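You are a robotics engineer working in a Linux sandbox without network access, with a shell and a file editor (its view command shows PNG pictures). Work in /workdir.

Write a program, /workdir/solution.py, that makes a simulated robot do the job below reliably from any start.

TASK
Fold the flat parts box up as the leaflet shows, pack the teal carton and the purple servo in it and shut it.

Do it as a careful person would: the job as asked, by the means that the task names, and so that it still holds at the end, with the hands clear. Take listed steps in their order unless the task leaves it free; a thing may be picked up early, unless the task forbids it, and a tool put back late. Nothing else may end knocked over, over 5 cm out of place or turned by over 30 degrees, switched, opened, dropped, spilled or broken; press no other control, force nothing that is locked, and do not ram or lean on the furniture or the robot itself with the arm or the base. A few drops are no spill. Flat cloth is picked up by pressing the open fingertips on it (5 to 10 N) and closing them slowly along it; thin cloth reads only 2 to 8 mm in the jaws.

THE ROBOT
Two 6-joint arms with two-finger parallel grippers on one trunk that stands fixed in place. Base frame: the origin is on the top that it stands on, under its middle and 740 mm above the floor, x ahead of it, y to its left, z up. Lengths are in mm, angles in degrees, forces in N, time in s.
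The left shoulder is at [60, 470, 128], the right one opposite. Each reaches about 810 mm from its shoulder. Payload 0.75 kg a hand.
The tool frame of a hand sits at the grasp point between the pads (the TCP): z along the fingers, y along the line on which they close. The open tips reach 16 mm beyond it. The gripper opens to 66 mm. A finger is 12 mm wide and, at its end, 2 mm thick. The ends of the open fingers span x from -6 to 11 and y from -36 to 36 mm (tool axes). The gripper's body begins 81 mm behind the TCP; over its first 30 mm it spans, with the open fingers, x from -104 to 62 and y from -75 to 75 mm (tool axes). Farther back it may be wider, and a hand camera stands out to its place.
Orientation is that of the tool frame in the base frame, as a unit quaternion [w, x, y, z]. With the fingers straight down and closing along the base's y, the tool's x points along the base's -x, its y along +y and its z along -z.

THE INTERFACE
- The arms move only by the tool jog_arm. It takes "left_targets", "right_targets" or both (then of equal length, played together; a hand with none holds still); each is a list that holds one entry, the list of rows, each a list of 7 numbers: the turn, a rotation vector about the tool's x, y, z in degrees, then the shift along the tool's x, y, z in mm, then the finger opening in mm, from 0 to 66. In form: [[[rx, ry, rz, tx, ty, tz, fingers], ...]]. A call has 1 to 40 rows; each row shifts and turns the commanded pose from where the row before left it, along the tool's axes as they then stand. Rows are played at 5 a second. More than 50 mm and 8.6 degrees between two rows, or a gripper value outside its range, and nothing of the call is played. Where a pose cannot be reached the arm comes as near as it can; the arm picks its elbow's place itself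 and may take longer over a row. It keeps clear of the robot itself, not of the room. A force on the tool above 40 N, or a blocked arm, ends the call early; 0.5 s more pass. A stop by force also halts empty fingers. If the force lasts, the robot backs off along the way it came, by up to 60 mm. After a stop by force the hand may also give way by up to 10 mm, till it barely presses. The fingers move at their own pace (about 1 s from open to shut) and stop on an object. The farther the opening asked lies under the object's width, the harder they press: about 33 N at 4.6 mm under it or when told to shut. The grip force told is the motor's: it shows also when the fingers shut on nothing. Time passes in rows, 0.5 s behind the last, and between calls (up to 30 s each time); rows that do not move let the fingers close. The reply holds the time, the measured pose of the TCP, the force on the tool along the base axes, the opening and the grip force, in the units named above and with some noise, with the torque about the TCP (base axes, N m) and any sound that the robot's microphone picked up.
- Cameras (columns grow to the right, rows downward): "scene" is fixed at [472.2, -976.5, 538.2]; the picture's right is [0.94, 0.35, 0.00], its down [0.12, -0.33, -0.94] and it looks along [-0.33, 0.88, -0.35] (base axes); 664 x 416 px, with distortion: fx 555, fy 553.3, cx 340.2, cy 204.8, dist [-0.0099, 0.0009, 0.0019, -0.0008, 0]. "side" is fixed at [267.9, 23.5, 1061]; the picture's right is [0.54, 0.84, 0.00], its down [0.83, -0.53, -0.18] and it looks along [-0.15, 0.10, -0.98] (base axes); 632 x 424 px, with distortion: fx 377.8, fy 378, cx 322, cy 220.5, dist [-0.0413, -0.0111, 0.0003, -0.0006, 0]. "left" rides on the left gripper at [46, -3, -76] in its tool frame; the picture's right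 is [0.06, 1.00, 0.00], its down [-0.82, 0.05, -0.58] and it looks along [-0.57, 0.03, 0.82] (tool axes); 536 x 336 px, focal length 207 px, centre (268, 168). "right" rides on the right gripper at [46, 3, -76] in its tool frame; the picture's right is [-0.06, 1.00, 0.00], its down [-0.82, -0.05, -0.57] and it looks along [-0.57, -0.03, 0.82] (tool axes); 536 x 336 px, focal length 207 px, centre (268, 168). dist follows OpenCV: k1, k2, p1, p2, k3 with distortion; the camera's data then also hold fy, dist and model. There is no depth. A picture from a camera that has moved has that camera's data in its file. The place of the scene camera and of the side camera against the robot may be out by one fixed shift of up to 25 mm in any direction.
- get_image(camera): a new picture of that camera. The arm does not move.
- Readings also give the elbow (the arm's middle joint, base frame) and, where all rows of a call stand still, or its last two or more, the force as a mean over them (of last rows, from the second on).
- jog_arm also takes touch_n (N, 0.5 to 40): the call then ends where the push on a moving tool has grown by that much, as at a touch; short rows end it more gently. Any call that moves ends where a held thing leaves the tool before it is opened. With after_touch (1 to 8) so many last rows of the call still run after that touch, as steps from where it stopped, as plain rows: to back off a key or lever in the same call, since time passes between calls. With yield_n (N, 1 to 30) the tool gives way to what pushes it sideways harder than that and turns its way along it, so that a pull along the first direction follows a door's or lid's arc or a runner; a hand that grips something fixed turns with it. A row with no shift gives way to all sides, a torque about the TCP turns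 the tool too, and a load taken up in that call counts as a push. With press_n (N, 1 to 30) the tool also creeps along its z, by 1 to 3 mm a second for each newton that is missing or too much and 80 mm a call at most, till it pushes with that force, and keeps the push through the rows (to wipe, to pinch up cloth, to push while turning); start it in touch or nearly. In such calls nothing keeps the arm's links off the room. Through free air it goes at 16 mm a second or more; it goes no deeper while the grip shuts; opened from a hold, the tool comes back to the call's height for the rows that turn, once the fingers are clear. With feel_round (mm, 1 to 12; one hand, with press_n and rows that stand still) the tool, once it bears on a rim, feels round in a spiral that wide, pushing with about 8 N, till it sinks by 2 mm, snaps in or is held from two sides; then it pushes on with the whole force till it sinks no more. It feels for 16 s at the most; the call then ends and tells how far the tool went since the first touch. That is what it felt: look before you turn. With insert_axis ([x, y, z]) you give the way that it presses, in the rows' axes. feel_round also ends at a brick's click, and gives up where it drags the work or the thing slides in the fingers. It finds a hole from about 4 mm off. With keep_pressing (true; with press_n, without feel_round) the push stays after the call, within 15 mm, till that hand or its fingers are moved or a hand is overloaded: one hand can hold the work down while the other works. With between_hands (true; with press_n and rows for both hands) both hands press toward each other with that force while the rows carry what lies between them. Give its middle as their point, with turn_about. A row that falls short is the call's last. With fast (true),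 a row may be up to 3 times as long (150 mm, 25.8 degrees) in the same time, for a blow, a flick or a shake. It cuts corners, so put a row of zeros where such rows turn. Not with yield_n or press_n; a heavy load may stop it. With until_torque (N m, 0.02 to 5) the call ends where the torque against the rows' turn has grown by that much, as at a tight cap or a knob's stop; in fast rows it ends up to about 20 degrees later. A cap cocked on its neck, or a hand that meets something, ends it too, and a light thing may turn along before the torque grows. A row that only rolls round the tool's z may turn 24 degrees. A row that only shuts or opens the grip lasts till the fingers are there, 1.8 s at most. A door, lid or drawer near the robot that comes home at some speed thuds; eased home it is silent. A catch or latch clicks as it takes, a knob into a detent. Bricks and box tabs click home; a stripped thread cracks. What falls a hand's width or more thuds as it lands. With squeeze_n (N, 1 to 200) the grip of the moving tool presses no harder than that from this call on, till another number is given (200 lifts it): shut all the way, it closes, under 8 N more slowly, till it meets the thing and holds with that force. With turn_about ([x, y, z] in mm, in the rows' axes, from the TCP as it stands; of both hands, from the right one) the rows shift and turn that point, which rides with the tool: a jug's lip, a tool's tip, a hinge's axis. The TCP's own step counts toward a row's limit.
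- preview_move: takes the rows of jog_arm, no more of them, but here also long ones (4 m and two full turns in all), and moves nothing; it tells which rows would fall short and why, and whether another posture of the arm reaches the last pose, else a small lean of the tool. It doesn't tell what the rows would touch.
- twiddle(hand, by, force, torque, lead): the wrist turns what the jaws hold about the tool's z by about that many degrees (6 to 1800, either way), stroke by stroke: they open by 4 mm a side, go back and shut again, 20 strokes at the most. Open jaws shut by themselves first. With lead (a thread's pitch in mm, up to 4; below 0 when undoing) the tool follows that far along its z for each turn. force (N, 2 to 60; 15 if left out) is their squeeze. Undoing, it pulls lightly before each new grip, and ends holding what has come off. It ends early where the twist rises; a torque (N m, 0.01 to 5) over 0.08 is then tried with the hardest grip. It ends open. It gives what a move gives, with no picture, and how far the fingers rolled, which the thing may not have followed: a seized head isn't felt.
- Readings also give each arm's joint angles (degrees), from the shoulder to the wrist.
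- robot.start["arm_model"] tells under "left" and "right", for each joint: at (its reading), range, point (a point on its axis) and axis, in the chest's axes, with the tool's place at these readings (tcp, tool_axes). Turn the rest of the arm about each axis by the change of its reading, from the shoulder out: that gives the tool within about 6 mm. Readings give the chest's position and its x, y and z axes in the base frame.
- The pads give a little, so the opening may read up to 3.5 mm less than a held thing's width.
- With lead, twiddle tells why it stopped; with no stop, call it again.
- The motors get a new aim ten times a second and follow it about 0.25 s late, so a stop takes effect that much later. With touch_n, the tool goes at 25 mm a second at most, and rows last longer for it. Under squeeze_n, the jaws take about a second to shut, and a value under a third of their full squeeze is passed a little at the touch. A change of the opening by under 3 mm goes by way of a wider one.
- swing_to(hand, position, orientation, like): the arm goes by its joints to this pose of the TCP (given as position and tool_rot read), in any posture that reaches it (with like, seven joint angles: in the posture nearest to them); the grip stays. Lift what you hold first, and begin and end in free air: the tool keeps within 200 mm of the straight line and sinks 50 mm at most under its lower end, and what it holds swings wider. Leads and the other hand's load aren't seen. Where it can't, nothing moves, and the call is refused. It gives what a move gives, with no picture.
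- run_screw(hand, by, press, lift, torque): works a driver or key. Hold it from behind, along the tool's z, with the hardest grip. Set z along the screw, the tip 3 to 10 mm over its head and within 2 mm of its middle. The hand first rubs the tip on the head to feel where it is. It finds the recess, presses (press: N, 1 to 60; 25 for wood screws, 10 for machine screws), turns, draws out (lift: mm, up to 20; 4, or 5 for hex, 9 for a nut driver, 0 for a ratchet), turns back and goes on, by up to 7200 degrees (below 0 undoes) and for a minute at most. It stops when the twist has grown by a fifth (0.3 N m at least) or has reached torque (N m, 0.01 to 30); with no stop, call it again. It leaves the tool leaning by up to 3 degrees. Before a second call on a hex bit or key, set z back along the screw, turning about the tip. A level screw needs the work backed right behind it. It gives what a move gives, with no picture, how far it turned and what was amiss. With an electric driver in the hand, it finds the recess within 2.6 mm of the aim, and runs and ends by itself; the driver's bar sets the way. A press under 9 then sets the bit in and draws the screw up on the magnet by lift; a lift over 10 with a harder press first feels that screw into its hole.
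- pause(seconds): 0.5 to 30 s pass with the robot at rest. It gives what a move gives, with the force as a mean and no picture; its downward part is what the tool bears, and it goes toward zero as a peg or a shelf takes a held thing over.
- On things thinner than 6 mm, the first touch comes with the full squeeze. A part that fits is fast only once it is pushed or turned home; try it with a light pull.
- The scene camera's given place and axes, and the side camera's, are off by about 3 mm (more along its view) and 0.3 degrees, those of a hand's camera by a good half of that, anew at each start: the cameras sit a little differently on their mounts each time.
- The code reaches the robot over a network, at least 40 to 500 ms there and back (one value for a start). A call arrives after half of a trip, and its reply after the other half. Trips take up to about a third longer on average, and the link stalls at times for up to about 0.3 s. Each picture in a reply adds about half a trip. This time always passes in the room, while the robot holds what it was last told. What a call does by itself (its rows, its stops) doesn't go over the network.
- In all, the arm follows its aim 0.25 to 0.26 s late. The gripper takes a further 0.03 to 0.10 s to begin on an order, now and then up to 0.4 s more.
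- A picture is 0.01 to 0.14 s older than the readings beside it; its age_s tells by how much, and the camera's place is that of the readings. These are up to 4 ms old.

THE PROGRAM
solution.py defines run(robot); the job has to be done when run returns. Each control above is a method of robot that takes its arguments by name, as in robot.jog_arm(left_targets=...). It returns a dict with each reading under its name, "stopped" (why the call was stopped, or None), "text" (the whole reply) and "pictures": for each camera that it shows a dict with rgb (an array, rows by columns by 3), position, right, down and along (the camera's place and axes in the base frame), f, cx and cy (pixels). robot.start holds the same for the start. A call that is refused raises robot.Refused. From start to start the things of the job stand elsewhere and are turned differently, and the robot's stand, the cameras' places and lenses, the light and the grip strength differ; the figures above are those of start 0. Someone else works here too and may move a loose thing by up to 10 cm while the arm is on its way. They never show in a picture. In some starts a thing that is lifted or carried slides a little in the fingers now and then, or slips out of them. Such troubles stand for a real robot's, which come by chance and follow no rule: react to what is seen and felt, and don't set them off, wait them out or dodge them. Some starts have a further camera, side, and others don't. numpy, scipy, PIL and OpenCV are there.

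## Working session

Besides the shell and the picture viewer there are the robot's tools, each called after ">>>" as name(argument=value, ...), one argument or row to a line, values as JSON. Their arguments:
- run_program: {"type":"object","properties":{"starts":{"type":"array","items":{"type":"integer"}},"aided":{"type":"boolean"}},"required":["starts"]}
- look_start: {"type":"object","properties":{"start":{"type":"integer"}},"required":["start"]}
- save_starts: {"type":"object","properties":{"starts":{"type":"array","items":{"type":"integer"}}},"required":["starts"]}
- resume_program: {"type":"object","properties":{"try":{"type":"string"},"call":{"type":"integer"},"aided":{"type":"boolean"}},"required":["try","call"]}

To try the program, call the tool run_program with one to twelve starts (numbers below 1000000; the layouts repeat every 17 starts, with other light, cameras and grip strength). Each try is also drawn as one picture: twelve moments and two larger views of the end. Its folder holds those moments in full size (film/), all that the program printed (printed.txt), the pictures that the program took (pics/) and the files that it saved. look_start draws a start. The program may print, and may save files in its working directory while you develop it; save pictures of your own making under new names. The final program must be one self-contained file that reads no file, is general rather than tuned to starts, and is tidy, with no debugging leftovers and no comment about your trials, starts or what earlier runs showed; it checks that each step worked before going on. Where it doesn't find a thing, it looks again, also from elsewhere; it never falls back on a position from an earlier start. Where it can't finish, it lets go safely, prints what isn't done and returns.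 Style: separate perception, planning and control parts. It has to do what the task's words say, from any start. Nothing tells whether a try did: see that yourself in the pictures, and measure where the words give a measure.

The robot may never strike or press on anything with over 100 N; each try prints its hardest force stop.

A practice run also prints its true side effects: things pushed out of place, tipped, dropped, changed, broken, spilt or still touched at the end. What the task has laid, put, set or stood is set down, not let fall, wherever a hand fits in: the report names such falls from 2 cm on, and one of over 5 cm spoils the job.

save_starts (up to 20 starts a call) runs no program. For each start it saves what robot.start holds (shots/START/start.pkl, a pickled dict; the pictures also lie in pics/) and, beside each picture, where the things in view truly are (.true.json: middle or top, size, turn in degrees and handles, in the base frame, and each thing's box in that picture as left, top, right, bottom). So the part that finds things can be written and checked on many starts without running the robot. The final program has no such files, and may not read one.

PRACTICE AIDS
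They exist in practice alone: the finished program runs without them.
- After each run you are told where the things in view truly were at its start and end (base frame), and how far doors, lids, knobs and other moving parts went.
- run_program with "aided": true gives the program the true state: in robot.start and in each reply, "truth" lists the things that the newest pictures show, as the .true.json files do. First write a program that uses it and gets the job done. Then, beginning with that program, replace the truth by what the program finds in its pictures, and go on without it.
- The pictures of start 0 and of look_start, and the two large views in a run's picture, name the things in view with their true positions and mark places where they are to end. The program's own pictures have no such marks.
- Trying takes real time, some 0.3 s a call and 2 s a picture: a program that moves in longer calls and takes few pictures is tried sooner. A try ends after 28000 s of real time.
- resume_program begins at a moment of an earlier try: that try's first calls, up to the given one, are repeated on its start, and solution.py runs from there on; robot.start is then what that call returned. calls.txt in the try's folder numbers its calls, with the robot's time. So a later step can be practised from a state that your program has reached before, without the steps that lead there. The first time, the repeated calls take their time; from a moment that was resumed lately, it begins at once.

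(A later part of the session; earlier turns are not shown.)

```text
truly, at the end (base frame, mm): flat parts box middle [196.0, -15.0, 2.0], turned 175.0 degrees; teal carton middle [169.0, -5.0, 11.0], turned 86.0 degrees; flat parts box inside top [195.0, -17.0, 3.0], turned 175.0 degrees; purple servo middle [248.0, -19.0, 13.0], turned -3.0 degrees; flat parts box wall top middle [203.0, 63.0, 60.0], turned to 83.2 degrees (shut 90.0, open 0.0); flat parts box lid flap middle [202.0, 55.0, 39.0], turned to 88.9 degrees (shut 90.0, open 0.0); flat parts box front wall middle [203.0, 67.0, 31.0], turned to 89.6 degrees (shut 90.0, open 0.0); flat parts box inner wall middle [202.0, 60.0, 32.0], turned to 96.0 degrees (shut 90.0, open 0.0); flat parts box right front ear middle [141.0, 69.0, 31.0], turned to 89.6 degrees (shut 90.0, open 0.0); flat parts box left front ear middle [264.0, 58.0, 30.0], turned to 89.6 degrees (shut 90.0, open 0.0); flat parts box back wall middle [188.0, -97.0, 31.0], turned to 87.7 degrees (shut 90.0, open 0.0); flat parts box lid middle [195.0, -22.0, 62.0], turned to 90.7 degrees (shut 90.0, open 0.0); flat parts box right back ear middle [127.0, -87.0, 31.0], turned to 89.5 degrees (shut 90.0, open 0.0); flat parts box left back ear middle [250.0, -98.0, 30.0], turned to 89.5 degrees (shut 90.0, open 0.0); red t-shirt middle [337.0, 247.0, 40.0]; flat parts box right lid wing middle [109.0, -10.0, 39.0], turned to 90.4 degrees (shut 90.0, open 0.0)
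truly, parts that move: flat parts box left back ear turns from 90 (shut) to 0 (open) degrees: 0 at the start, -78.9 to 159.5 on the way, 89.5 at the end; flat parts box left lid wing turns from 90 (shut) to 0 (open) degrees: 0 at the start, 0 to 168.7 on the way, 92.7 at the end; flat parts box left side turns from 90 (shut) to 0 (open) degrees: 0 at the start, 0 to 161.9 on the way, 91.2 at the end; flat parts box back wall turns from 90 (shut) to 0 (open) degrees: -0 at the start, -3.2 to 90.5 on the way, 87.7 at the end; flat parts box lid turns from 90 (shut) to 0 (open) degrees: 0 at the start, -1.1 to 94.2 on the way, 90.7 at the end; flat parts box left front ear turns from 90 (shut) to 0 (open) degrees: -0 at the start, -78.8 to 156.2 on the way, 89.6 at the end; flat parts box front wall turns from 90 (shut) to 0 (open) degrees: -0 at the start, -0 to 91 on the way, 89.6 at the end; flat parts box right side turns from 90 (shut) to 0 (open) degrees: -0 at the start, -0 to 147.8 on the way, 90 at the end
   7 s  done: find the box and the two items
  12 s  done: clear the work place
 236 s  done: fold the sides up
 274 s  done: turn the back ears in
 334 s  done: turn the front ears in
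 376 s  done: raise the front wall
 392 s  done: square the sides
 438 s  done: click the inner wall home
 484 s  done: crease the back wall
 544 s  done: raise the lid
 740 s  done: fold the lid's wings
 797 s  done: pack the carton and the servo
 850 s  done: fold the lid's flap
 871 s  done: lower the lid
 900 s  done: tuck the flap in
 918 s  done: shut the lid

start 254: the program ran to its end; ended at 898 s after 508 calls; force stops 3, the hardest at 48 N; side effects: none; picture: runs/102_start254/film.png
truly, at the start (base frame, mm): flat parts box middle [117.0, -163.0, 2.0], turned -179.0 degrees; teal carton middle [146.0, 144.0, 8.0], turned -62.0 degrees; flat parts box inside top [117.0, -165.0, 3.0], turned -179.0 degrees; purple servo middle [2.0, 213.0, 10.0], turned 125.0 degrees; box leaflet middle [458.0, -215.0, 133.0], turned -110.0 degrees; red t-shirt middle [337.0, 247.0, 40.0]; flat parts box left side middle [238.0, -162.0, 2.0], turned to 0.0 degrees (shut 90.0, open 0.0); flat parts box left front ear middle [236.0, -55.0, 2.0], turned to -0.0 degrees (shut 90.0, open 0.0); white basket middle [325.0, 265.0, 30.0], turned -90.0 degrees; flat parts box left back ear middle [239.0, -270.0, 2.0], turned to 0.0 degrees (shut 90.0, open 0.0); flat parts box front wall middle [116.0, -53.0, 2.0], turned to -0.0 degrees (shut 90.0, open 0.0); flat parts box wall top middle [116.0, -20.0, 2.0], turned to -0.0 degrees (shut 90.0, open 0.0); flat parts box inner wall middle [115.0, 12.0, 2.0], turned to -0.0 degrees (shut 90.0, open 0.0); flat parts box back wall middle [118.0, -274.0, 2.0], turned to -0.0 degrees (shut 90.0, open 0.0); flat parts box left lid wing middle [229.0, -382.0, 2.0], turned to 0.0 degrees (shut 90.0, open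 0.0); flat parts box lid middle [120.0, -380.0, 2.0], turned to 0.0 degrees (shut 90.0, open 0.0)
truly, at the end (base frame, mm): flat parts box middle [149.0, 22.0, 2.0], turned 179.0 degrees; teal carton middle [116.0, 38.0, 11.0], turned -92.0 degrees; flat parts box inside top [149.0, 20.0, 3.0], turned 179.0 degrees; purple servo middle [183.0, 28.0, 13.0], turned 174.0 degrees; flat parts box wall top middle [150.0, 101.0, 60.0], turned to 84.3 degrees (shut 90.0, open 0.0); flat parts box lid flap middle [150.0, 92.0, 33.0], turned to 87.0 degrees (shut 90.0, open 0.0); flat parts box front wall middle [150.0, 104.0, 31.0], turned to 89.5 degrees (shut 90.0, open 0.0); flat parts box inner wall middle [150.0, 97.0, 32.0], turned to 95.0 degrees (shut 90.0, open 0.0); flat parts box left front ear middle [212.0, 100.0, 30.0], turned to 89.6 degrees (shut 90.0, open 0.0); flat parts box lid middle [149.0, 15.0, 59.0], turned to 92.8 degrees (shut 90.0, open 0.0); flat parts box right front ear middle [88.0, 101.0, 31.0], turned to 89.6 degrees (shut 90.0, open 0.0); flat parts box left lid wing middle [234.0, 17.0, 36.0], turned to 96.5 degrees (shut 90.0, open 0.0); flat parts box left side middle [240.0, 21.0, 31.0], turned to 91.1 degrees (shut 90.0, open 0.0); flat parts box right lid wing middle [64.0, 19.0, 36.0], turned to 95.0 degrees (shut 90.0, open 0.0); flat parts box right side middle [58.0, 23.0, 31.0], turned to 89.7 degrees (shut 90.0, open 0.0); flat parts box back wall middle [148.0, -61.0, 31.0], turned to 87.9 degrees (shut 90.0, open 0.0)
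truly, parts that move: flat parts box left side turns from 90 (shut) to 0 (open) degrees: 0 at the start, 0 to 161.2 on the way, 91.1 at the end; flat parts box left front ear turns from 90 (shut) to 0 (open) degrees: -0 at the start, -78.8 to 162.7 on the way, 89.6 at the end; flat parts box left back ear turns from 90 (shut) to 0 (open) degrees: 0 at the start, -78.8 to 159.6 on the way, 89.5 at the end; flat parts box front wall turns from 90 (shut) to 0 (open) degrees: -0 at the start, -0 to 90.5 on the way, 89.5 at the end; flat parts box wall top turns from 90 (shut) to 0 (open) degrees: -0 at the start, -0 to 97.7 on the way, 84.3 at the end; flat parts box inner wall turns from 90 (shut) to 0 (open) degrees: -0 at the start, -0 to 109.4 on the way, 95 at the end; flat parts box back wall turns from 90 (shut) to 0 (open) degrees: -0 at the start, -3.3 to 90.5 on the way, 87.9 at the end; flat parts box left lid wing turns from 90 (shut) to 0 (open) degrees: 0 at the start, 0 to 164.7 on the way, 96.5 at the end
   7 s  done: find the box and the two items
  15 s  done: clear the work place
 158 s  done: fold the sides up
 196 s  done: turn the back ears in
 262 s  done: turn the front ears in
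 304 s  done: raise the front wall
 321 s  done: square the sides
 368 s  done: click the inner wall home
 415 s  done: crease the back wall
 463 s  done: raise the lid
 716 s  done: fold the lid's wings
 772 s  done: pack the carton and the servo
 826 s  done: fold the lid's flap
 851 s  done: lower the lid
 878 s  done: tuck the flap in
 898 s  done: shut the lid
```

```bash
cd /workdir; cmp solution.py tmp/final_102.py && echo same; wc -l solution.py; grep -n -i -E "debug|trial|start [0-9]|run [0-9]|open\(|imwrite|truth|TODO|pickle|np\.save" solution.py | head -20; ls runs | tail -14
```

```text
same
2351 solution.py
497:                trials = mean + self.random.standard_normal((1200, len(index))) @ np.linalg.cholesky(spread).T
498:                trials[0] = mean
499:                columns = np.rint((trials @ jacobian.T - found.offsets[0]) * 2).astype(int)
500:                away = trials + (state - prior)[index]
503:                best = trials[np.argsort(-scores)[:60]]
571:        trial, scores = self.state.copy(), []
573:            trial[self.FOLDS + NAMES.index(name)] = angle
574:            scores.append(self.evidence(shot, trial, pieces, known)[0])
720:                trials = [guess + size * way * vec(1, 1, 1.5) for way in np.r_[np.eye(3), -np.eye(3)]]
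721:                scores = [match(*trial)[0] for trial in trials]
724:                best, guess = max(scores), trials[int(np.argmax(scores))]
101_start215
101_start222
102_start238
102_start239
102_start240
102_start242
102_start244
102_start245
102_start246
102_start247
102_start248
102_start249
102_start251
102_start254
```

```bash
cd /workdir; ls runs/102_start251; cat runs/102_start251/printed.txt | tail -20; cat runs/102_start238/printed.txt | tail; sed -n 1,60p solution.py
```

```text
calls.txt
film
film.png
pics
printed.txt
solution.py
   7 s  done: find the box and the two items
  12 s  done: clear the work place
 236 s  done: fold the sides up
 274 s  done: turn the back ears in
 334 s  done: turn the front ears in
 376 s  done: raise the front wall
 392 s  done: square the sides
 438 s  done: click the inner wall home
 484 s  done: crease the back wall
 544 s  done: raise the lid
 740 s  done: fold the lid's wings
 797 s  done: pack the carton and the servo
 850 s  done: fold the lid's flap
 871 s  done: lower the lid
 900 s  done: tuck the flap in
 918 s  done: shut the lid
 561 s  done: square the sides
 615 s  done: click the inner wall home
 665 s  done: crease the back wall
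 712 s  done: raise the lid
 831 s  done: fold the lid's wings
1085 s  done: pack the carton and the servo
1142 s  done: fold the lid's flap
1166 s  done: lower the lid
1196 s  done: tuck the flap in
1215 s  done: shut the lid
"""Fold the flat parts box, pack the teal carton and the purple servo, and shut the lid.

Parts: geometry, box model, perception, control, planning.
Lengths are in mm, angles in degrees, forces in N.
"""
from collections import namedtuple
from contextlib import contextmanager

import cv2
import numpy as np
from scipy.ndimage import gaussian_filter1d, minimum_filter1d
from scipy.spatial.transform import Rotation

# ======================================================================================
# Geometry
# ======================================================================================

X, Y, Z = np.eye(3)
HANDS = ("left", "right")
TIP = 15.5  # from the TCP to the fingertips
OPEN = 66.0


class Unfinished(Exception):
    """A step of the job cannot be done."""


class Snag(Unfinished):
    """One attempt at a step went wrong; another may do."""


def vec(*values):
    return np.array(values, float)


def norm(v):
    return float(np.linalg.norm(v))


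def unit(v):
    return np.asarray(v, float) / np.linalg.norm(v)


def sin(degrees):
    return np.sin(np.radians(degrees))


def cos(degrees):
    return np.cos(np.radians(degrees))


def heading(v):
    return float(np.degrees(np.arctan2(v[1], v[0])))


def wrap(degrees, period=360.0):
    return (degrees + period / 2) % period - period / 2


def turn(rotation_vector):
```

View /workdir/runs/102_start251/film.png

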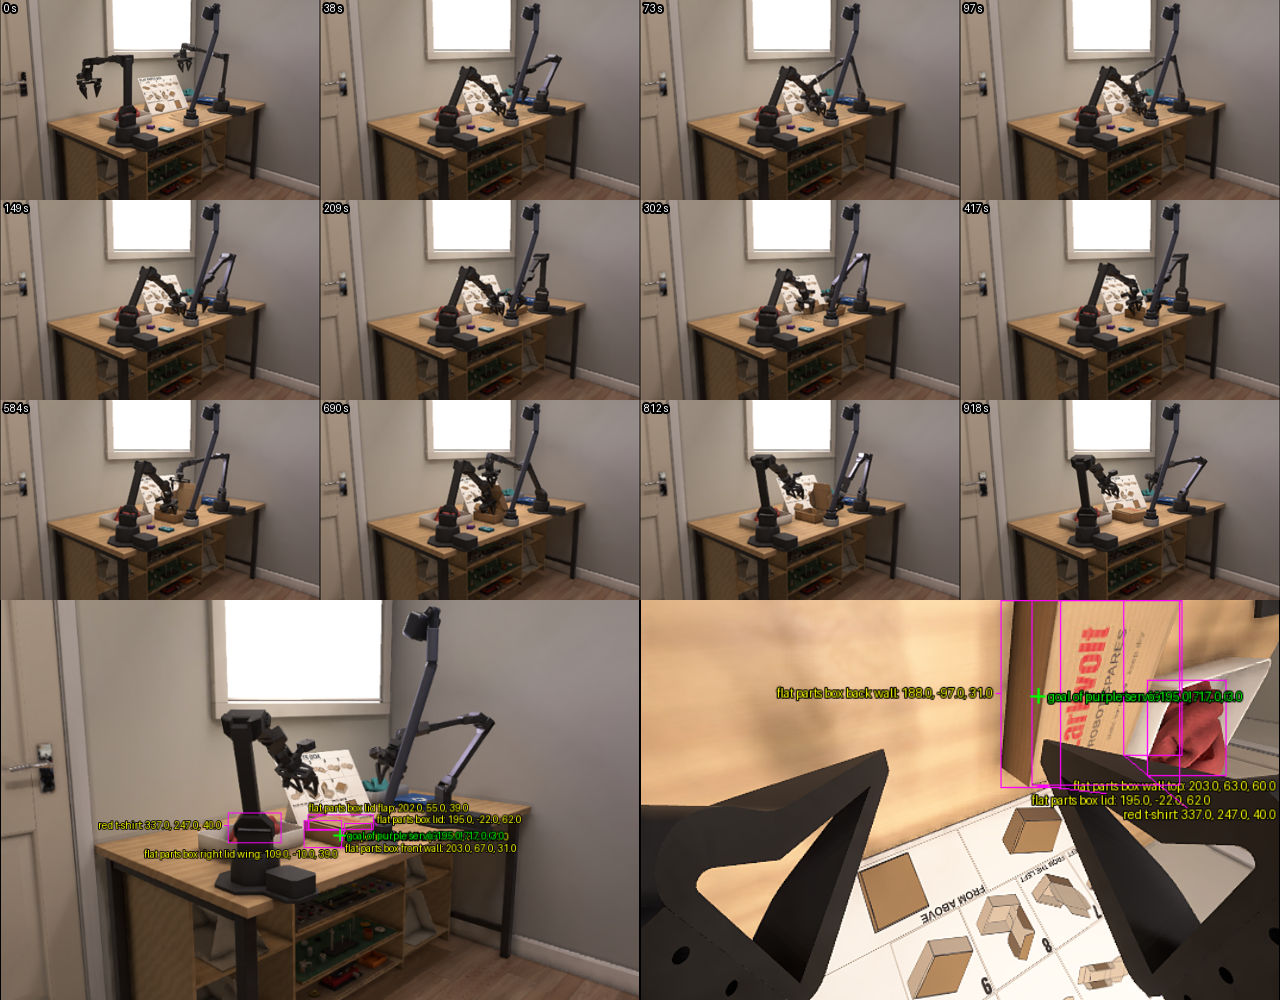

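View /workdir/runs/102_start238/film.png

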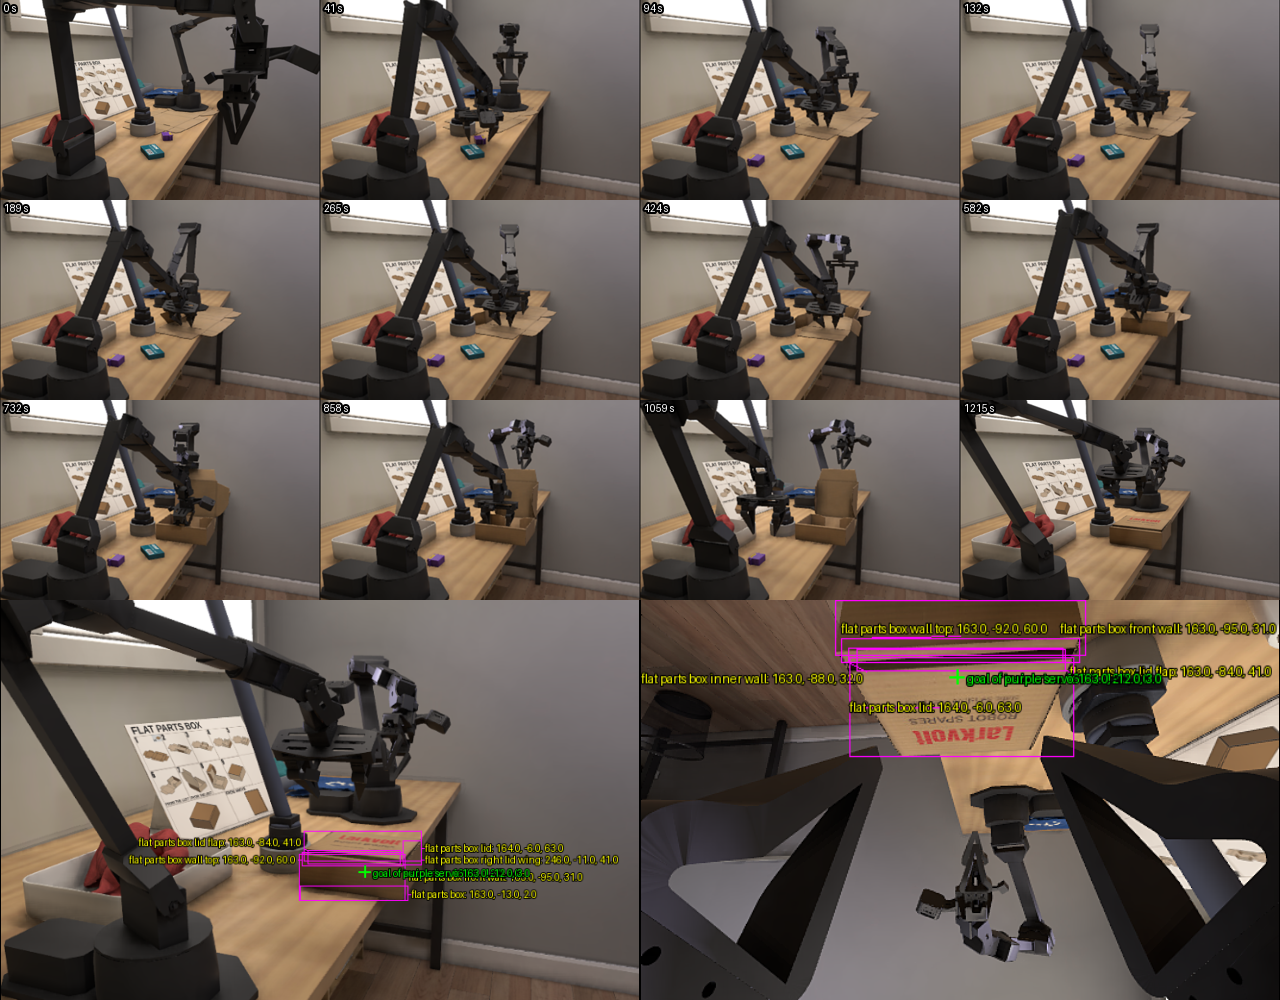

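>>> run_program(
  starts=[241,243,250,252,253,258,260,267,269,270],
)

```text
start 241: the program ran to its end; ended at 1020 s after 495 calls; force stops 2, the hardest at 51 N; side effects: none; picture: runs/103_start241/film.png
truly, at the start (base frame, mm): flat parts box middle [133.0, -195.0, 2.0], turned 160.0 degrees; teal carton middle [143.0, 92.0, 8.0], turned -37.0 degrees; flat parts box inside top [132.0, -196.0, 3.0], turned 160.0 degrees; purple servo middle [19.0, 197.0, 10.0], turned 6.0 degrees; white basket middle [325.0, 215.0, 30.0], turned -90.0 degrees; red t-shirt middle [337.0, 197.0, 40.0]; flat parts box left back ear middle [209.0, -337.0, 2.0], turned to 0.0 degrees (shut 90.0, open 0.0); flat parts box left lid wing middle [161.0, -438.0, 2.0], turned to 0.0 degrees (shut 90.0, open 0.0); box leaflet middle [416.0, -168.0, 133.0], turned -95.0 degrees; flat parts box left side middle [246.0, -236.0, 2.0], turned to 0.0 degrees (shut 90.0, open 0.0); flat parts box back wall middle [95.0, -299.0, 2.0], turned to -0.0 degrees (shut 90.0, open 0.0); flat parts box lid middle [59.0, -398.0, 2.0], turned to 0.0 degrees (shut 90.0, open 0.0); folded blue t-shirt middle [320.0, -728.0, 31.0], turned -89.0 degrees; folded blue t-shirt middle [329.0, -723.0, 10.0], turned -91.0 degrees; flat parts box left front ear middle [283.0, -135.0, 2.0], turned to -0.0 degrees (shut 90.0, open 0.0)
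truly, at the end (base frame, mm): flat parts box middle [171.0, 9.0, 2.0], turned 177.0 degrees; teal carton middle [140.0, 31.0, 11.0], turned -93.0 degrees; purple servo middle [194.0, 17.0, 13.0], turned 84.0 degrees; flat parts box wall top middle [174.0, 87.0, 60.0], turned to 83.1 degrees (shut 90.0, open 0.0); flat parts box front wall middle [174.0, 91.0, 31.0], turned to 89.6 degrees (shut 90.0, open 0.0); flat parts box inner wall middle [174.0, 83.0, 32.0], turned to 96.2 degrees (shut 90.0, open 0.0); flat parts box right front ear middle [112.0, 90.0, 31.0], turned to 89.6 degrees (shut 90.0, open 0.0); flat parts box left front ear middle [236.0, 84.0, 30.0], turned to 89.6 degrees (shut 90.0, open 0.0); flat parts box lid middle [170.0, 2.0, 57.0], turned to 93.7 degrees (shut 90.0, open 0.0); flat parts box back wall middle [167.0, -74.0, 31.0], turned to 88.0 degrees (shut 90.0, open 0.0); flat parts box left back ear middle [229.0, -72.0, 30.0], turned to 89.5 degrees (shut 90.0, open 0.0); flat parts box right back ear middle [105.0, -67.0, 31.0], turned to 89.5 degrees (shut 90.0, open 0.0); flat parts box right lid wing middle [87.0, 8.0, 35.0], turned to 98.6 degrees (shut 90.0, open 0.0); flat parts box left lid wing middle [253.0, 1.0, 35.0], turned to 101.9 degrees (shut 90.0, open 0.0); red t-shirt middle [340.0, 209.0, 39.0]; flat parts box right side middle [79.0, 13.0, 31.0], turned to 89.8 degrees (shut 90.0, open 0.0)
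truly, parts that move: flat parts box left back ear turns from 90 (shut) to 0 (open) degrees: 0 at the start, -78.9 to 160.8 on the way, 89.5 at the end; flat parts box left lid wing turns from 90 (shut) to 0 (open) degrees: 0 at the start, 0 to 171.4 on the way, 101.9 at the end; flat parts box left side turns from 90 (shut) to 0 (open) degrees: 0 at the start, 0 to 161.4 on the way, 91.2 at the end; flat parts box back wall turns from 90 (shut) to 0 (open) degrees: -0 at the start, -3.6 to 90.4 on the way, 88 at the end; flat parts box lid turns from 90 (shut) to 0 (open) degrees: 0 at the start, -1 to 93.7 on the way, 93.7 at the end; flat parts box left front ear turns from 90 (shut) to 0 (open) degrees: -0 at the start, -78.8 to 155.5 on the way, 89.6 at the end; flat parts box right side turns from 90 (shut) to 0 (open) degrees: -0 at the start, -0 to 154.3 on the way, 89.8 at the end; flat parts box right back ear turns from 90 (shut) to 0 (open) degrees: 0 at the start, -56.6 to 162.9 on the way, 89.5 at the end
   8 s  done: find the box and the two items
  47 s  done: clear the work place
 286 s  done: fold the sides up
 330 s  done: turn the back ears in
 417 s  done: turn the front ears in
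 470 s  done: raise the front wall
 489 s  done: square the sides
 548 s  done: click the inner wall home
 603 s  done: crease the back wall
 654 s  done: raise the lid
 785 s  done: fold the lid's wings
 869 s  done: pack the carton and the servo
 934 s  done: fold the lid's flap
 963 s  done: lower the lid
 996 s  done: tuck the flap in
1019 s  done: shut the lid

start 243: the program ran to its end; ended at 1002 s after 501 calls; force stops 0; side effects: none; picture: runs/103_start243/film.png
truly, at the start (base frame, mm): flat parts box middle [15.0, 208.0, 2.0], turned 12.0 degrees; teal carton middle [134.0, -162.0, 8.0], turned 127.0 degrees; flat parts box inside top [15.0, 209.0, 3.0], turned 12.0 degrees; purple servo middle [20.0, -163.0, 10.0], turned 43.0 degrees; flat parts box right front ear middle [155.0, 128.0, 2.0], turned to -0.0 degrees (shut 90.0, open 0.0); flat parts box inner wall middle [52.0, 36.0, 2.0], turned to -0.0 degrees (shut 90.0, open 0.0); flat parts box wall top middle [45.0, 68.0, 2.0], turned to -0.0 degrees (shut 90.0, open 0.0); flat parts box front wall middle [38.0, 99.0, 2.0], turned to -0.0 degrees (shut 90.0, open 0.0); flat parts box right side middle [133.0, 233.0, 2.0], turned to -0.0 degrees (shut 90.0, open 0.0); flat parts box right back ear middle [110.0, 338.0, 2.0], turned to 0.0 degrees (shut 90.0, open 0.0); flat parts box left front ear middle [-80.0, 77.0, 2.0], turned to -0.0 degrees (shut 90.0, open 0.0)
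truly, at the end (base frame, mm): flat parts box middle [174.0, 2.0, 2.0], turned -1.0 degrees; teal carton middle [147.0, 8.0, 11.0], turned 90.0 degrees; flat parts box inside top [174.0, 3.0, 3.0], turned -1.0 degrees; purple servo middle [207.0, -2.0, 13.0], turned -1.0 degrees; flat parts box wall top middle [173.0, -77.0, 60.0], turned to 82.0 degrees (shut 90.0, open 0.0); flat parts box front wall middle [173.0, -80.0, 31.0], turned to 89.6 degrees (shut 90.0, open 0.0); flat parts box lid flap middle [173.0, -69.0, 34.0], turned to 87.4 degrees (shut 90.0, open 0.0); flat parts box inner wall middle [173.0, -73.0, 32.0], turned to 97.2 degrees (shut 90.0, open 0.0); flat parts box left front ear middle [111.0, -76.0, 31.0], turned to 89.6 degrees (shut 90.0, open 0.0); flat parts box right front ear middle [235.0, -78.0, 30.0], turned to 89.6 degrees (shut 90.0, open 0.0); flat parts box lid middle [174.0, 9.0, 59.0], turned to 92.4 degrees (shut 90.0, open 0.0); flat parts box back wall middle [175.0, 84.0, 31.0], turned to 87.9 degrees (shut 90.0, open 0.0); flat parts box right back ear middle [237.0, 79.0, 30.0], turned to 89.5 degrees (shut 90.0, open 0.0); flat parts box left back ear middle [113.0, 81.0, 31.0], turned to 89.6 degrees (shut 90.0, open 0.0); flat parts box left lid wing middle [89.0, 7.0, 37.0], turned to 93.8 degrees (shut 90.0, open 0.0); flat parts box right lid wing middle [259.0, 4.0, 37.0], turned to 96.8 degrees (shut 90.0, open 0.0)
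truly, parts that move: flat parts box right front ear turns from 90 (shut) to 0 (open) degrees: -0 at the start, -62.7 to 160.9 on the way, 89.6 at the end; flat parts box inner wall turns from 90 (shut) to 0 (open) degrees: -0 at the start, -0 to 107.2 on the way, 97.2 at the end; flat parts box wall top turns from 90 (shut) to 0 (open) degrees: -0 at the start, -0 to 97.1 on the way, 82 at the end; flat parts box front wall turns from 90 (shut) to 0 (open) degrees: -0 at the start, -0.1 to 90.5 on the way, 89.6 at the end; flat parts box right side turns from 90 (shut) to 0 (open) degrees: -0 at the start, -0 to 156.2 on the way, 90.2 at the end; flat parts box right back ear turns from 90 (shut) to 0 (open) degrees: 0 at the start, -62.7 to 153.7 on the way, 89.5 at the end; flat parts box left front ear turns from 90 (shut) to 0 (open) degrees: -0 at the start, -68.9 to 153.2 on the way, 89.6 at the end; flat parts box back wall turns from 90 (shut) to 0 (open) degrees: -0 at the start, -3 to 90.5 on the way, 87.9 at the end
   7 s  done: find the box and the two items
  21 s  done: clear the work place
 257 s  done: fold the sides up
 299 s  done: turn the back ears in
 373 s  done: turn the front ears in
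 424 s  done: raise the front wall
 444 s  done: square the sides
 505 s  done: click the inner wall home
 558 s  done: crease the back wall
 609 s  done: raise the lid
 728 s  done: fold the lid's wings
 796 s  done: pack the carton and the servo
 917 s  done: fold the lid's flap
 946 s  done: lower the lid
 979 s  done: tuck the flap in
1002 s  done: shut the lid

start 250: the program ran to its end; ended at 946 s after 513 calls; force stops 0; side effects: none; picture: runs/103_start250/film.png
truly, at the start (base frame, mm): flat parts box middle [150.0, -128.0, 2.0], turned 172.0 degrees; teal carton middle [18.0, 239.0, 8.0], turned 15.0 degrees; flat parts box inside top [150.0, -130.0, 3.0], turned 172.0 degrees; purple servo middle [119.0, 213.0, 10.0], turned -28.0 degrees; flat parts box left front ear middle [285.0, -39.0, 2.0], turned to -0.0 degrees (shut 90.0, open 0.0); red t-shirt middle [337.0, 247.0, 40.0]; flat parts box left side middle [270.0, -146.0, 2.0], turned to 0.0 degrees (shut 90.0, open 0.0); box leaflet middle [475.0, -232.0, 133.0], turned -89.0 degrees; white basket middle [325.0, 265.0, 30.0], turned -90.0 degrees; flat parts box front wall middle [167.0, -19.0, 2.0], turned to -0.0 degrees (shut 90.0, open 0.0); flat parts box left back ear middle [254.0, -252.0, 2.0], turned to 0.0 degrees (shut 90.0, open 0.0); flat parts box wall top middle [171.0, 13.0, 2.0], turned to -0.0 degrees (shut 90.0, open 0.0); flat parts box inner wall middle [176.0, 45.0, 2.0], turned to -0.0 degrees (shut 90.0, open 0.0); flat parts box back wall middle [134.0, -238.0, 2.0], turned to -0.0 degrees (shut 90.0, open 0.0); flat parts box left lid wing middle [227.0, -362.0, 2.0], turned to 0.0 degrees (shut 90.0, open 0.0); flat parts box right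 front ear middle [47.0, -4.0, 2.0], turned to -0.0 degrees (shut 90.0, open 0.0)
truly, at the end (base frame, mm): flat parts box middle [146.0, -1.0, 2.0], turned 179.0 degrees; teal carton middle [113.0, 2.0, 11.0], turned 89.0 degrees; flat parts box inside top [146.0, -2.0, 3.0], turned 179.0 degrees; purple servo middle [180.0, 2.0, 13.0], turned -2.0 degrees; flat parts box wall top middle [147.0, 78.0, 60.0], turned to 79.8 degrees (shut 90.0, open 0.0); flat parts box lid flap middle [147.0, 70.0, 36.0], turned to 88.0 degrees (shut 90.0, open 0.0); flat parts box front wall middle [147.0, 81.0, 31.0], turned to 89.6 degrees (shut 90.0, open 0.0); flat parts box inner wall middle [147.0, 74.0, 32.0], turned to 99.4 degrees (shut 90.0, open 0.0); flat parts box left front ear middle [209.0, 77.0, 30.0], turned to 89.6 degrees (shut 90.0, open 0.0); flat parts box right front ear middle [85.0, 79.0, 31.0], turned to 89.6 degrees (shut 90.0, open 0.0); flat parts box lid middle [146.0, -8.0, 60.0], turned to 91.8 degrees (shut 90.0, open 0.0); flat parts box back wall middle [145.0, -83.0, 31.0], turned to 87.8 degrees (shut 90.0, open 0.0); flat parts box right back ear middle [83.0, -78.0, 31.0], turned to 89.5 degrees (shut 90.0, open 0.0); flat parts box left lid wing middle [232.0, -5.0, 38.0], turned to 94.4 degrees (shut 90.0, open 0.0); flat parts box left back ear middle [207.0, -80.0, 30.0], turned to 89.5 degrees (shut 90.0, open 0.0); flat parts box right lid wing middle [64.0, -3.0, 38.0], turned to 100.5 degrees (shut 90.0, open 0.0)
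truly, parts that move: flat parts box left front ear turns from 90 (shut) to 0 (open) degrees: -0 at the start, -72.5 to 159.8 on the way, 89.6 at the end; flat parts box left side turns from 90 (shut) to 0 (open) degrees: 0 at the start, 0 to 159.2 on the way, 90.3 at the end; flat parts box front wall turns from 90 (shut) to 0 (open) degrees: -0 at the start, -0 to 90.5 on the way, 89.6 at the end; flat parts box left back ear turns from 90 (shut) to 0 (open) degrees: 0 at the start, -72.5 to 153.3 on the way, 89.5 at the end; flat parts box wall top turns from 90 (shut) to 0 (open) degrees: -0 at the start, -0 to 96.5 on the way, 79.8 at the end; flat parts box inner wall turns from 90 (shut) to 0 (open) degrees: -0 at the start, -0 to 110.6 on the way, 99.4 at the end; flat parts box back wall turns from 90 (shut) to 0 (open) degrees: -0 at the start, -2.9 to 90.5 on the way, 87.8 at the end; flat parts box left lid wing turns from 90 (shut) to 0 (open) degrees: 0 at the start, 0 to 164.8 on the way, 94.4 at the end
   7 s  done: find the box and the two items
  13 s  done: clear the work place
 210 s  done: fold the sides up
 248 s  done: turn the back ears in
 320 s  done: turn the front ears in
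 366 s  done: raise the front wall
 385 s  done: square the sides
 439 s  done: click the inner wall home
 488 s  done: crease the back wall
 537 s  done: raise the lid
 654 s  done: fold the lid's wings
 720 s  done: pack the carton and the servo
 870 s  done: fold the lid's flap
 895 s  done: lower the lid
 925 s  done: tuck the flap in
 945 s  done: shut the lid

start 252: the program ran to its end; ended at 726 s after 432 calls; force stops 1, the hardest at 47 N; side effects: none; picture: runs/103_start252/film.png
truly, at the start (base frame, mm): flat parts box middle [39.0, 161.0, 2.0], turned -5.0 degrees; teal carton middle [147.0, -150.0, 8.0], turned -164.0 degrees; flat parts box inside top [39.0, 163.0, 3.0], turned -5.0 degrees; purple servo middle [22.0, -170.0, 10.0], turned 24.0 degrees; flat parts box right front ear middle [150.0, 44.0, 2.0], turned to -0.0 degrees (shut 90.0, open 0.0); flat parts box right side middle [159.0, 151.0, 2.0], turned to -0.0 degrees (shut 90.0, open 0.0); flat parts box wall top middle [27.0, 18.0, 2.0], turned to -0.0 degrees (shut 90.0, open 0.0); flat parts box front wall middle [30.0, 51.0, 2.0], turned to -0.0 degrees (shut 90.0, open 0.0); flat parts box inner wall middle [24.0, -14.0, 2.0], turned to -0.0 degrees (shut 90.0, open 0.0); flat parts box right back ear middle [168.0, 258.0, 2.0], turned to 0.0 degrees (shut 90.0, open 0.0); flat parts box right lid wing middle [166.0, 371.0, 2.0], turned to 0.0 degrees (shut 90.0, open 0.0); flat parts box back wall middle [48.0, 271.0, 2.0], turned to -0.0 degrees (shut 90.0, open 0.0); flat parts box left front ear middle [-90.0, 64.0, 2.0], turned to -0.0 degrees (shut 90.0, open 0.0); flat parts box lid middle [57.0, 376.0, 2.0], turned to 0.0 degrees (shut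 90.0, open 0.0)
truly, at the end (base frame, mm): flat parts box middle [187.0, -16.0, 2.0], turned 3.0 degrees; teal carton middle [157.0, -28.0, 11.0], turned -90.0 degrees; flat parts box inside top [186.0, -15.0, 3.0], turned 3.0 degrees; purple servo middle [222.0, -17.0, 13.0], turned -88.0 degrees; flat parts box wall top middle [191.0, -95.0, 60.0], turned to 82.3 degrees (shut 90.0, open 0.0); flat parts box front wall middle [191.0, -98.0, 31.0], turned to 89.6 degrees (shut 90.0, open 0.0); flat parts box inner wall middle [190.0, -91.0, 32.0], turned to 96.9 degrees (shut 90.0, open 0.0); flat parts box lid flap middle [190.0, -87.0, 31.0], turned to 86.2 degrees (shut 90.0, open 0.0); flat parts box right front ear middle [252.0, -91.0, 30.0], turned to 89.6 degrees (shut 90.0, open 0.0); flat parts box left front ear middle [128.0, -98.0, 31.0], turned to 89.6 degrees (shut 90.0, open 0.0); flat parts box lid middle [186.0, -9.0, 57.0], turned to 93.7 degrees (shut 90.0, open 0.0); flat parts box back wall middle [182.0, 66.0, 31.0], turned to 88.0 degrees (shut 90.0, open 0.0); flat parts box left back ear middle [120.0, 59.0, 31.0], turned to 89.5 degrees (shut 90.0, open 0.0); flat parts box right back ear middle [244.0, 65.0, 30.0], turned to 89.5 degrees (shut 90.0, open 0.0); flat parts box right lid wing middle [269.0, -8.0, 35.0], turned to 101.2 degrees (shut 90.0, open 0.0); flat parts box left lid wing middle [100.0, -17.0, 35.0], turned to 92.1 degrees (shut 90.0, open 0.0)
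truly, parts that move: flat parts box right front ear turns from 90 (shut) to 0 (open) degrees: -0 at the start, -78.4 to 159.1 on the way, 89.6 at the end; flat parts box right side turns from 90 (shut) to 0 (open) degrees: -0 at the start, -0 to 161.1 on the way, 90.7 at the end; flat parts box wall top turns from 90 (shut) to 0 (open) degrees: -0 at the start, -0 to 97.3 on the way, 82.3 at the end; flat parts box front wall turns from 90 (shut) to 0 (open) degrees: -0 at the start, -0 to 90.9 on the way, 89.6 at the end; flat parts box inner wall turns from 90 (shut) to 0 (open) degrees: -0 at the start, -0 to 108.4 on the way, 96.9 at the end; flat parts box right back ear turns from 90 (shut) to 0 (open) degrees: 0 at the start, -78.4 to 156 on the way, 89.5 at the end; flat parts box right lid wing turns from 90 (shut) to 0 (open) degrees: 0 at the start, 0 to 172 on the way, 101.2 at the end; flat parts box back wall turns from 90 (shut) to 0 (open) degrees: -0 at the start, -3.8 to 90.4 on the way, 88 at the end
   7 s  done: find the box and the two items
  17 s  done: clear the work place
 158 s  done: fold the sides up
 194 s  done: turn the back ears in
 257 s  done: turn the front ears in
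 298 s  done: raise the front wall
 314 s  done: square the sides
 359 s  done: click the inner wall home
 404 s  done: crease the back wall
 448 s  done: raise the lid
 553 s  done: fold the lid's wings
 605 s  done: pack the carton and the servo
 658 s  done: fold the lid's flap
 682 s  done: lower the lid
 708 s  done: tuck the flap in
 726 s  done: shut the lid

start 253: the program ran to its end; ended at 844 s after 495 calls; force stops 3, the hardest at 49 N; side effects: none; picture: runs/103_start253/film.png
truly, at the start (base frame, mm): flat parts box middle [136.0, -226.0, 2.0], turned 178.0 degrees; teal carton middle [133.0, 76.0, 8.0], turned 170.0 degrees; flat parts box inside top [136.0, -227.0, 3.0], turned 178.0 degrees; purple servo middle [107.0, 202.0, 10.0], turned 166.0 degrees; box leaflet middle [420.0, -307.0, 133.0], turned -88.0 degrees; red t-shirt middle [337.0, 247.0, 40.0]; flat parts box left front ear middle [260.0, -122.0, 2.0], turned to -0.0 degrees (shut 90.0, open 0.0); flat parts box left side middle [256.0, -230.0, 2.0], turned to 0.0 degrees (shut 90.0, open 0.0); flat parts box left back ear middle [253.0, -337.0, 2.0], turned to 0.0 degrees (shut 90.0, open 0.0); white basket middle [325.0, 265.0, 30.0], turned -90.0 degrees; flat parts box inner wall middle [141.0, -51.0, 2.0], turned to -0.0 degrees (shut 90.0, open 0.0); flat parts box wall top middle [140.0, -83.0, 2.0], turned to -0.0 degrees (shut 90.0, open 0.0); flat parts box front wall middle [139.0, -115.0, 2.0], turned to -0.0 degrees (shut 90.0, open 0.0); flat parts box left lid wing middle [238.0, -449.0, 2.0], turned to 0.0 degrees (shut 90.0, open 0.0); flat parts box back wall middle [132.0, -336.0, 2.0], turned to -0.0 degrees (shut 90.0, open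 0.0); flat parts box lid middle [129.0, -442.0, 2.0], turned to 0.0 degrees (shut 90.0, open 0.0)
truly, at the end (base frame, mm): flat parts box middle [145.0, -8.0, 2.0], turned 179.0 degrees; teal carton middle [112.0, 10.0, 11.0], turned 87.0 degrees; flat parts box inside top [145.0, -10.0, 3.0], turned 179.0 degrees; purple servo middle [178.0, 4.0, 13.0], turned 177.0 degrees; flat parts box wall top middle [146.0, 70.0, 60.0], turned to 82.5 degrees (shut 90.0, open 0.0); flat parts box lid flap middle [146.0, 62.0, 40.0], turned to 89.2 degrees (shut 90.0, open 0.0); flat parts box front wall middle [146.0, 74.0, 31.0], turned to 89.6 degrees (shut 90.0, open 0.0); flat parts box inner wall middle [146.0, 67.0, 32.0], turned to 96.7 degrees (shut 90.0, open 0.0); flat parts box left front ear middle [207.0, 70.0, 30.0], turned to 89.6 degrees (shut 90.0, open 0.0); flat parts box right front ear middle [84.0, 71.0, 31.0], turned to 89.6 degrees (shut 90.0, open 0.0); flat parts box lid middle [145.0, -15.0, 62.0], turned to 90.4 degrees (shut 90.0, open 0.0); flat parts box back wall middle [144.0, -91.0, 31.0], turned to 87.7 degrees (shut 90.0, open 0.0); flat parts box right back ear middle [82.0, -86.0, 31.0], turned to 89.5 degrees (shut 90.0, open 0.0); flat parts box left lid wing middle [229.0, -12.0, 40.0], turned to 96.4 degrees (shut 90.0, open 0.0); flat parts box right lid wing middle [60.0, -10.0, 40.0], turned to 96.0 degrees (shut 90.0, open 0.0); flat parts box left side middle [236.0, -9.0, 31.0], turned to 91.1 degrees (shut 90.0, open 0.0)
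truly, parts that move: flat parts box left front ear turns from 90 (shut) to 0 (open) degrees: -0 at the start, -75.8 to 159.1 on the way, 89.6 at the end; flat parts box left side turns from 90 (shut) to 0 (open) degrees: 0 at the start, 0 to 160.3 on the way, 91.1 at the end; flat parts box left back ear turns from 90 (shut) to 0 (open) degrees: 0 at the start, -75.7 to 169.8 on the way, 89.7 at the end; flat parts box inner wall turns from 90 (shut) to 0 (open) degrees: -0 at the start, -0 to 109.3 on the way, 96.7 at the end; flat parts box wall top turns from 90 (shut) to 0 (open) degrees: -0 at the start, -0 to 96.8 on the way, 82.5 at the end; flat parts box front wall turns from 90 (shut) to 0 (open) degrees: -0 at the start, -0 to 90.5 on the way, 89.6 at the end; flat parts box left lid wing turns from 90 (shut) to 0 (open) degrees: 0 at the start, 0 to 168.4 on the way, 96.4 at the end; flat parts box back wall turns from 90 (shut) to 0 (open) degrees: -0 at the start, -3 to 90.6 on the way, 87.7 at the end
   7 s  done: find the box and the two items
  42 s  done: clear the work place
 224 s  done: fold the sides up
 263 s  done: turn the back ears in
 331 s  done: turn the front ears in
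 373 s  done: raise the front wall
 389 s  done: square the sides
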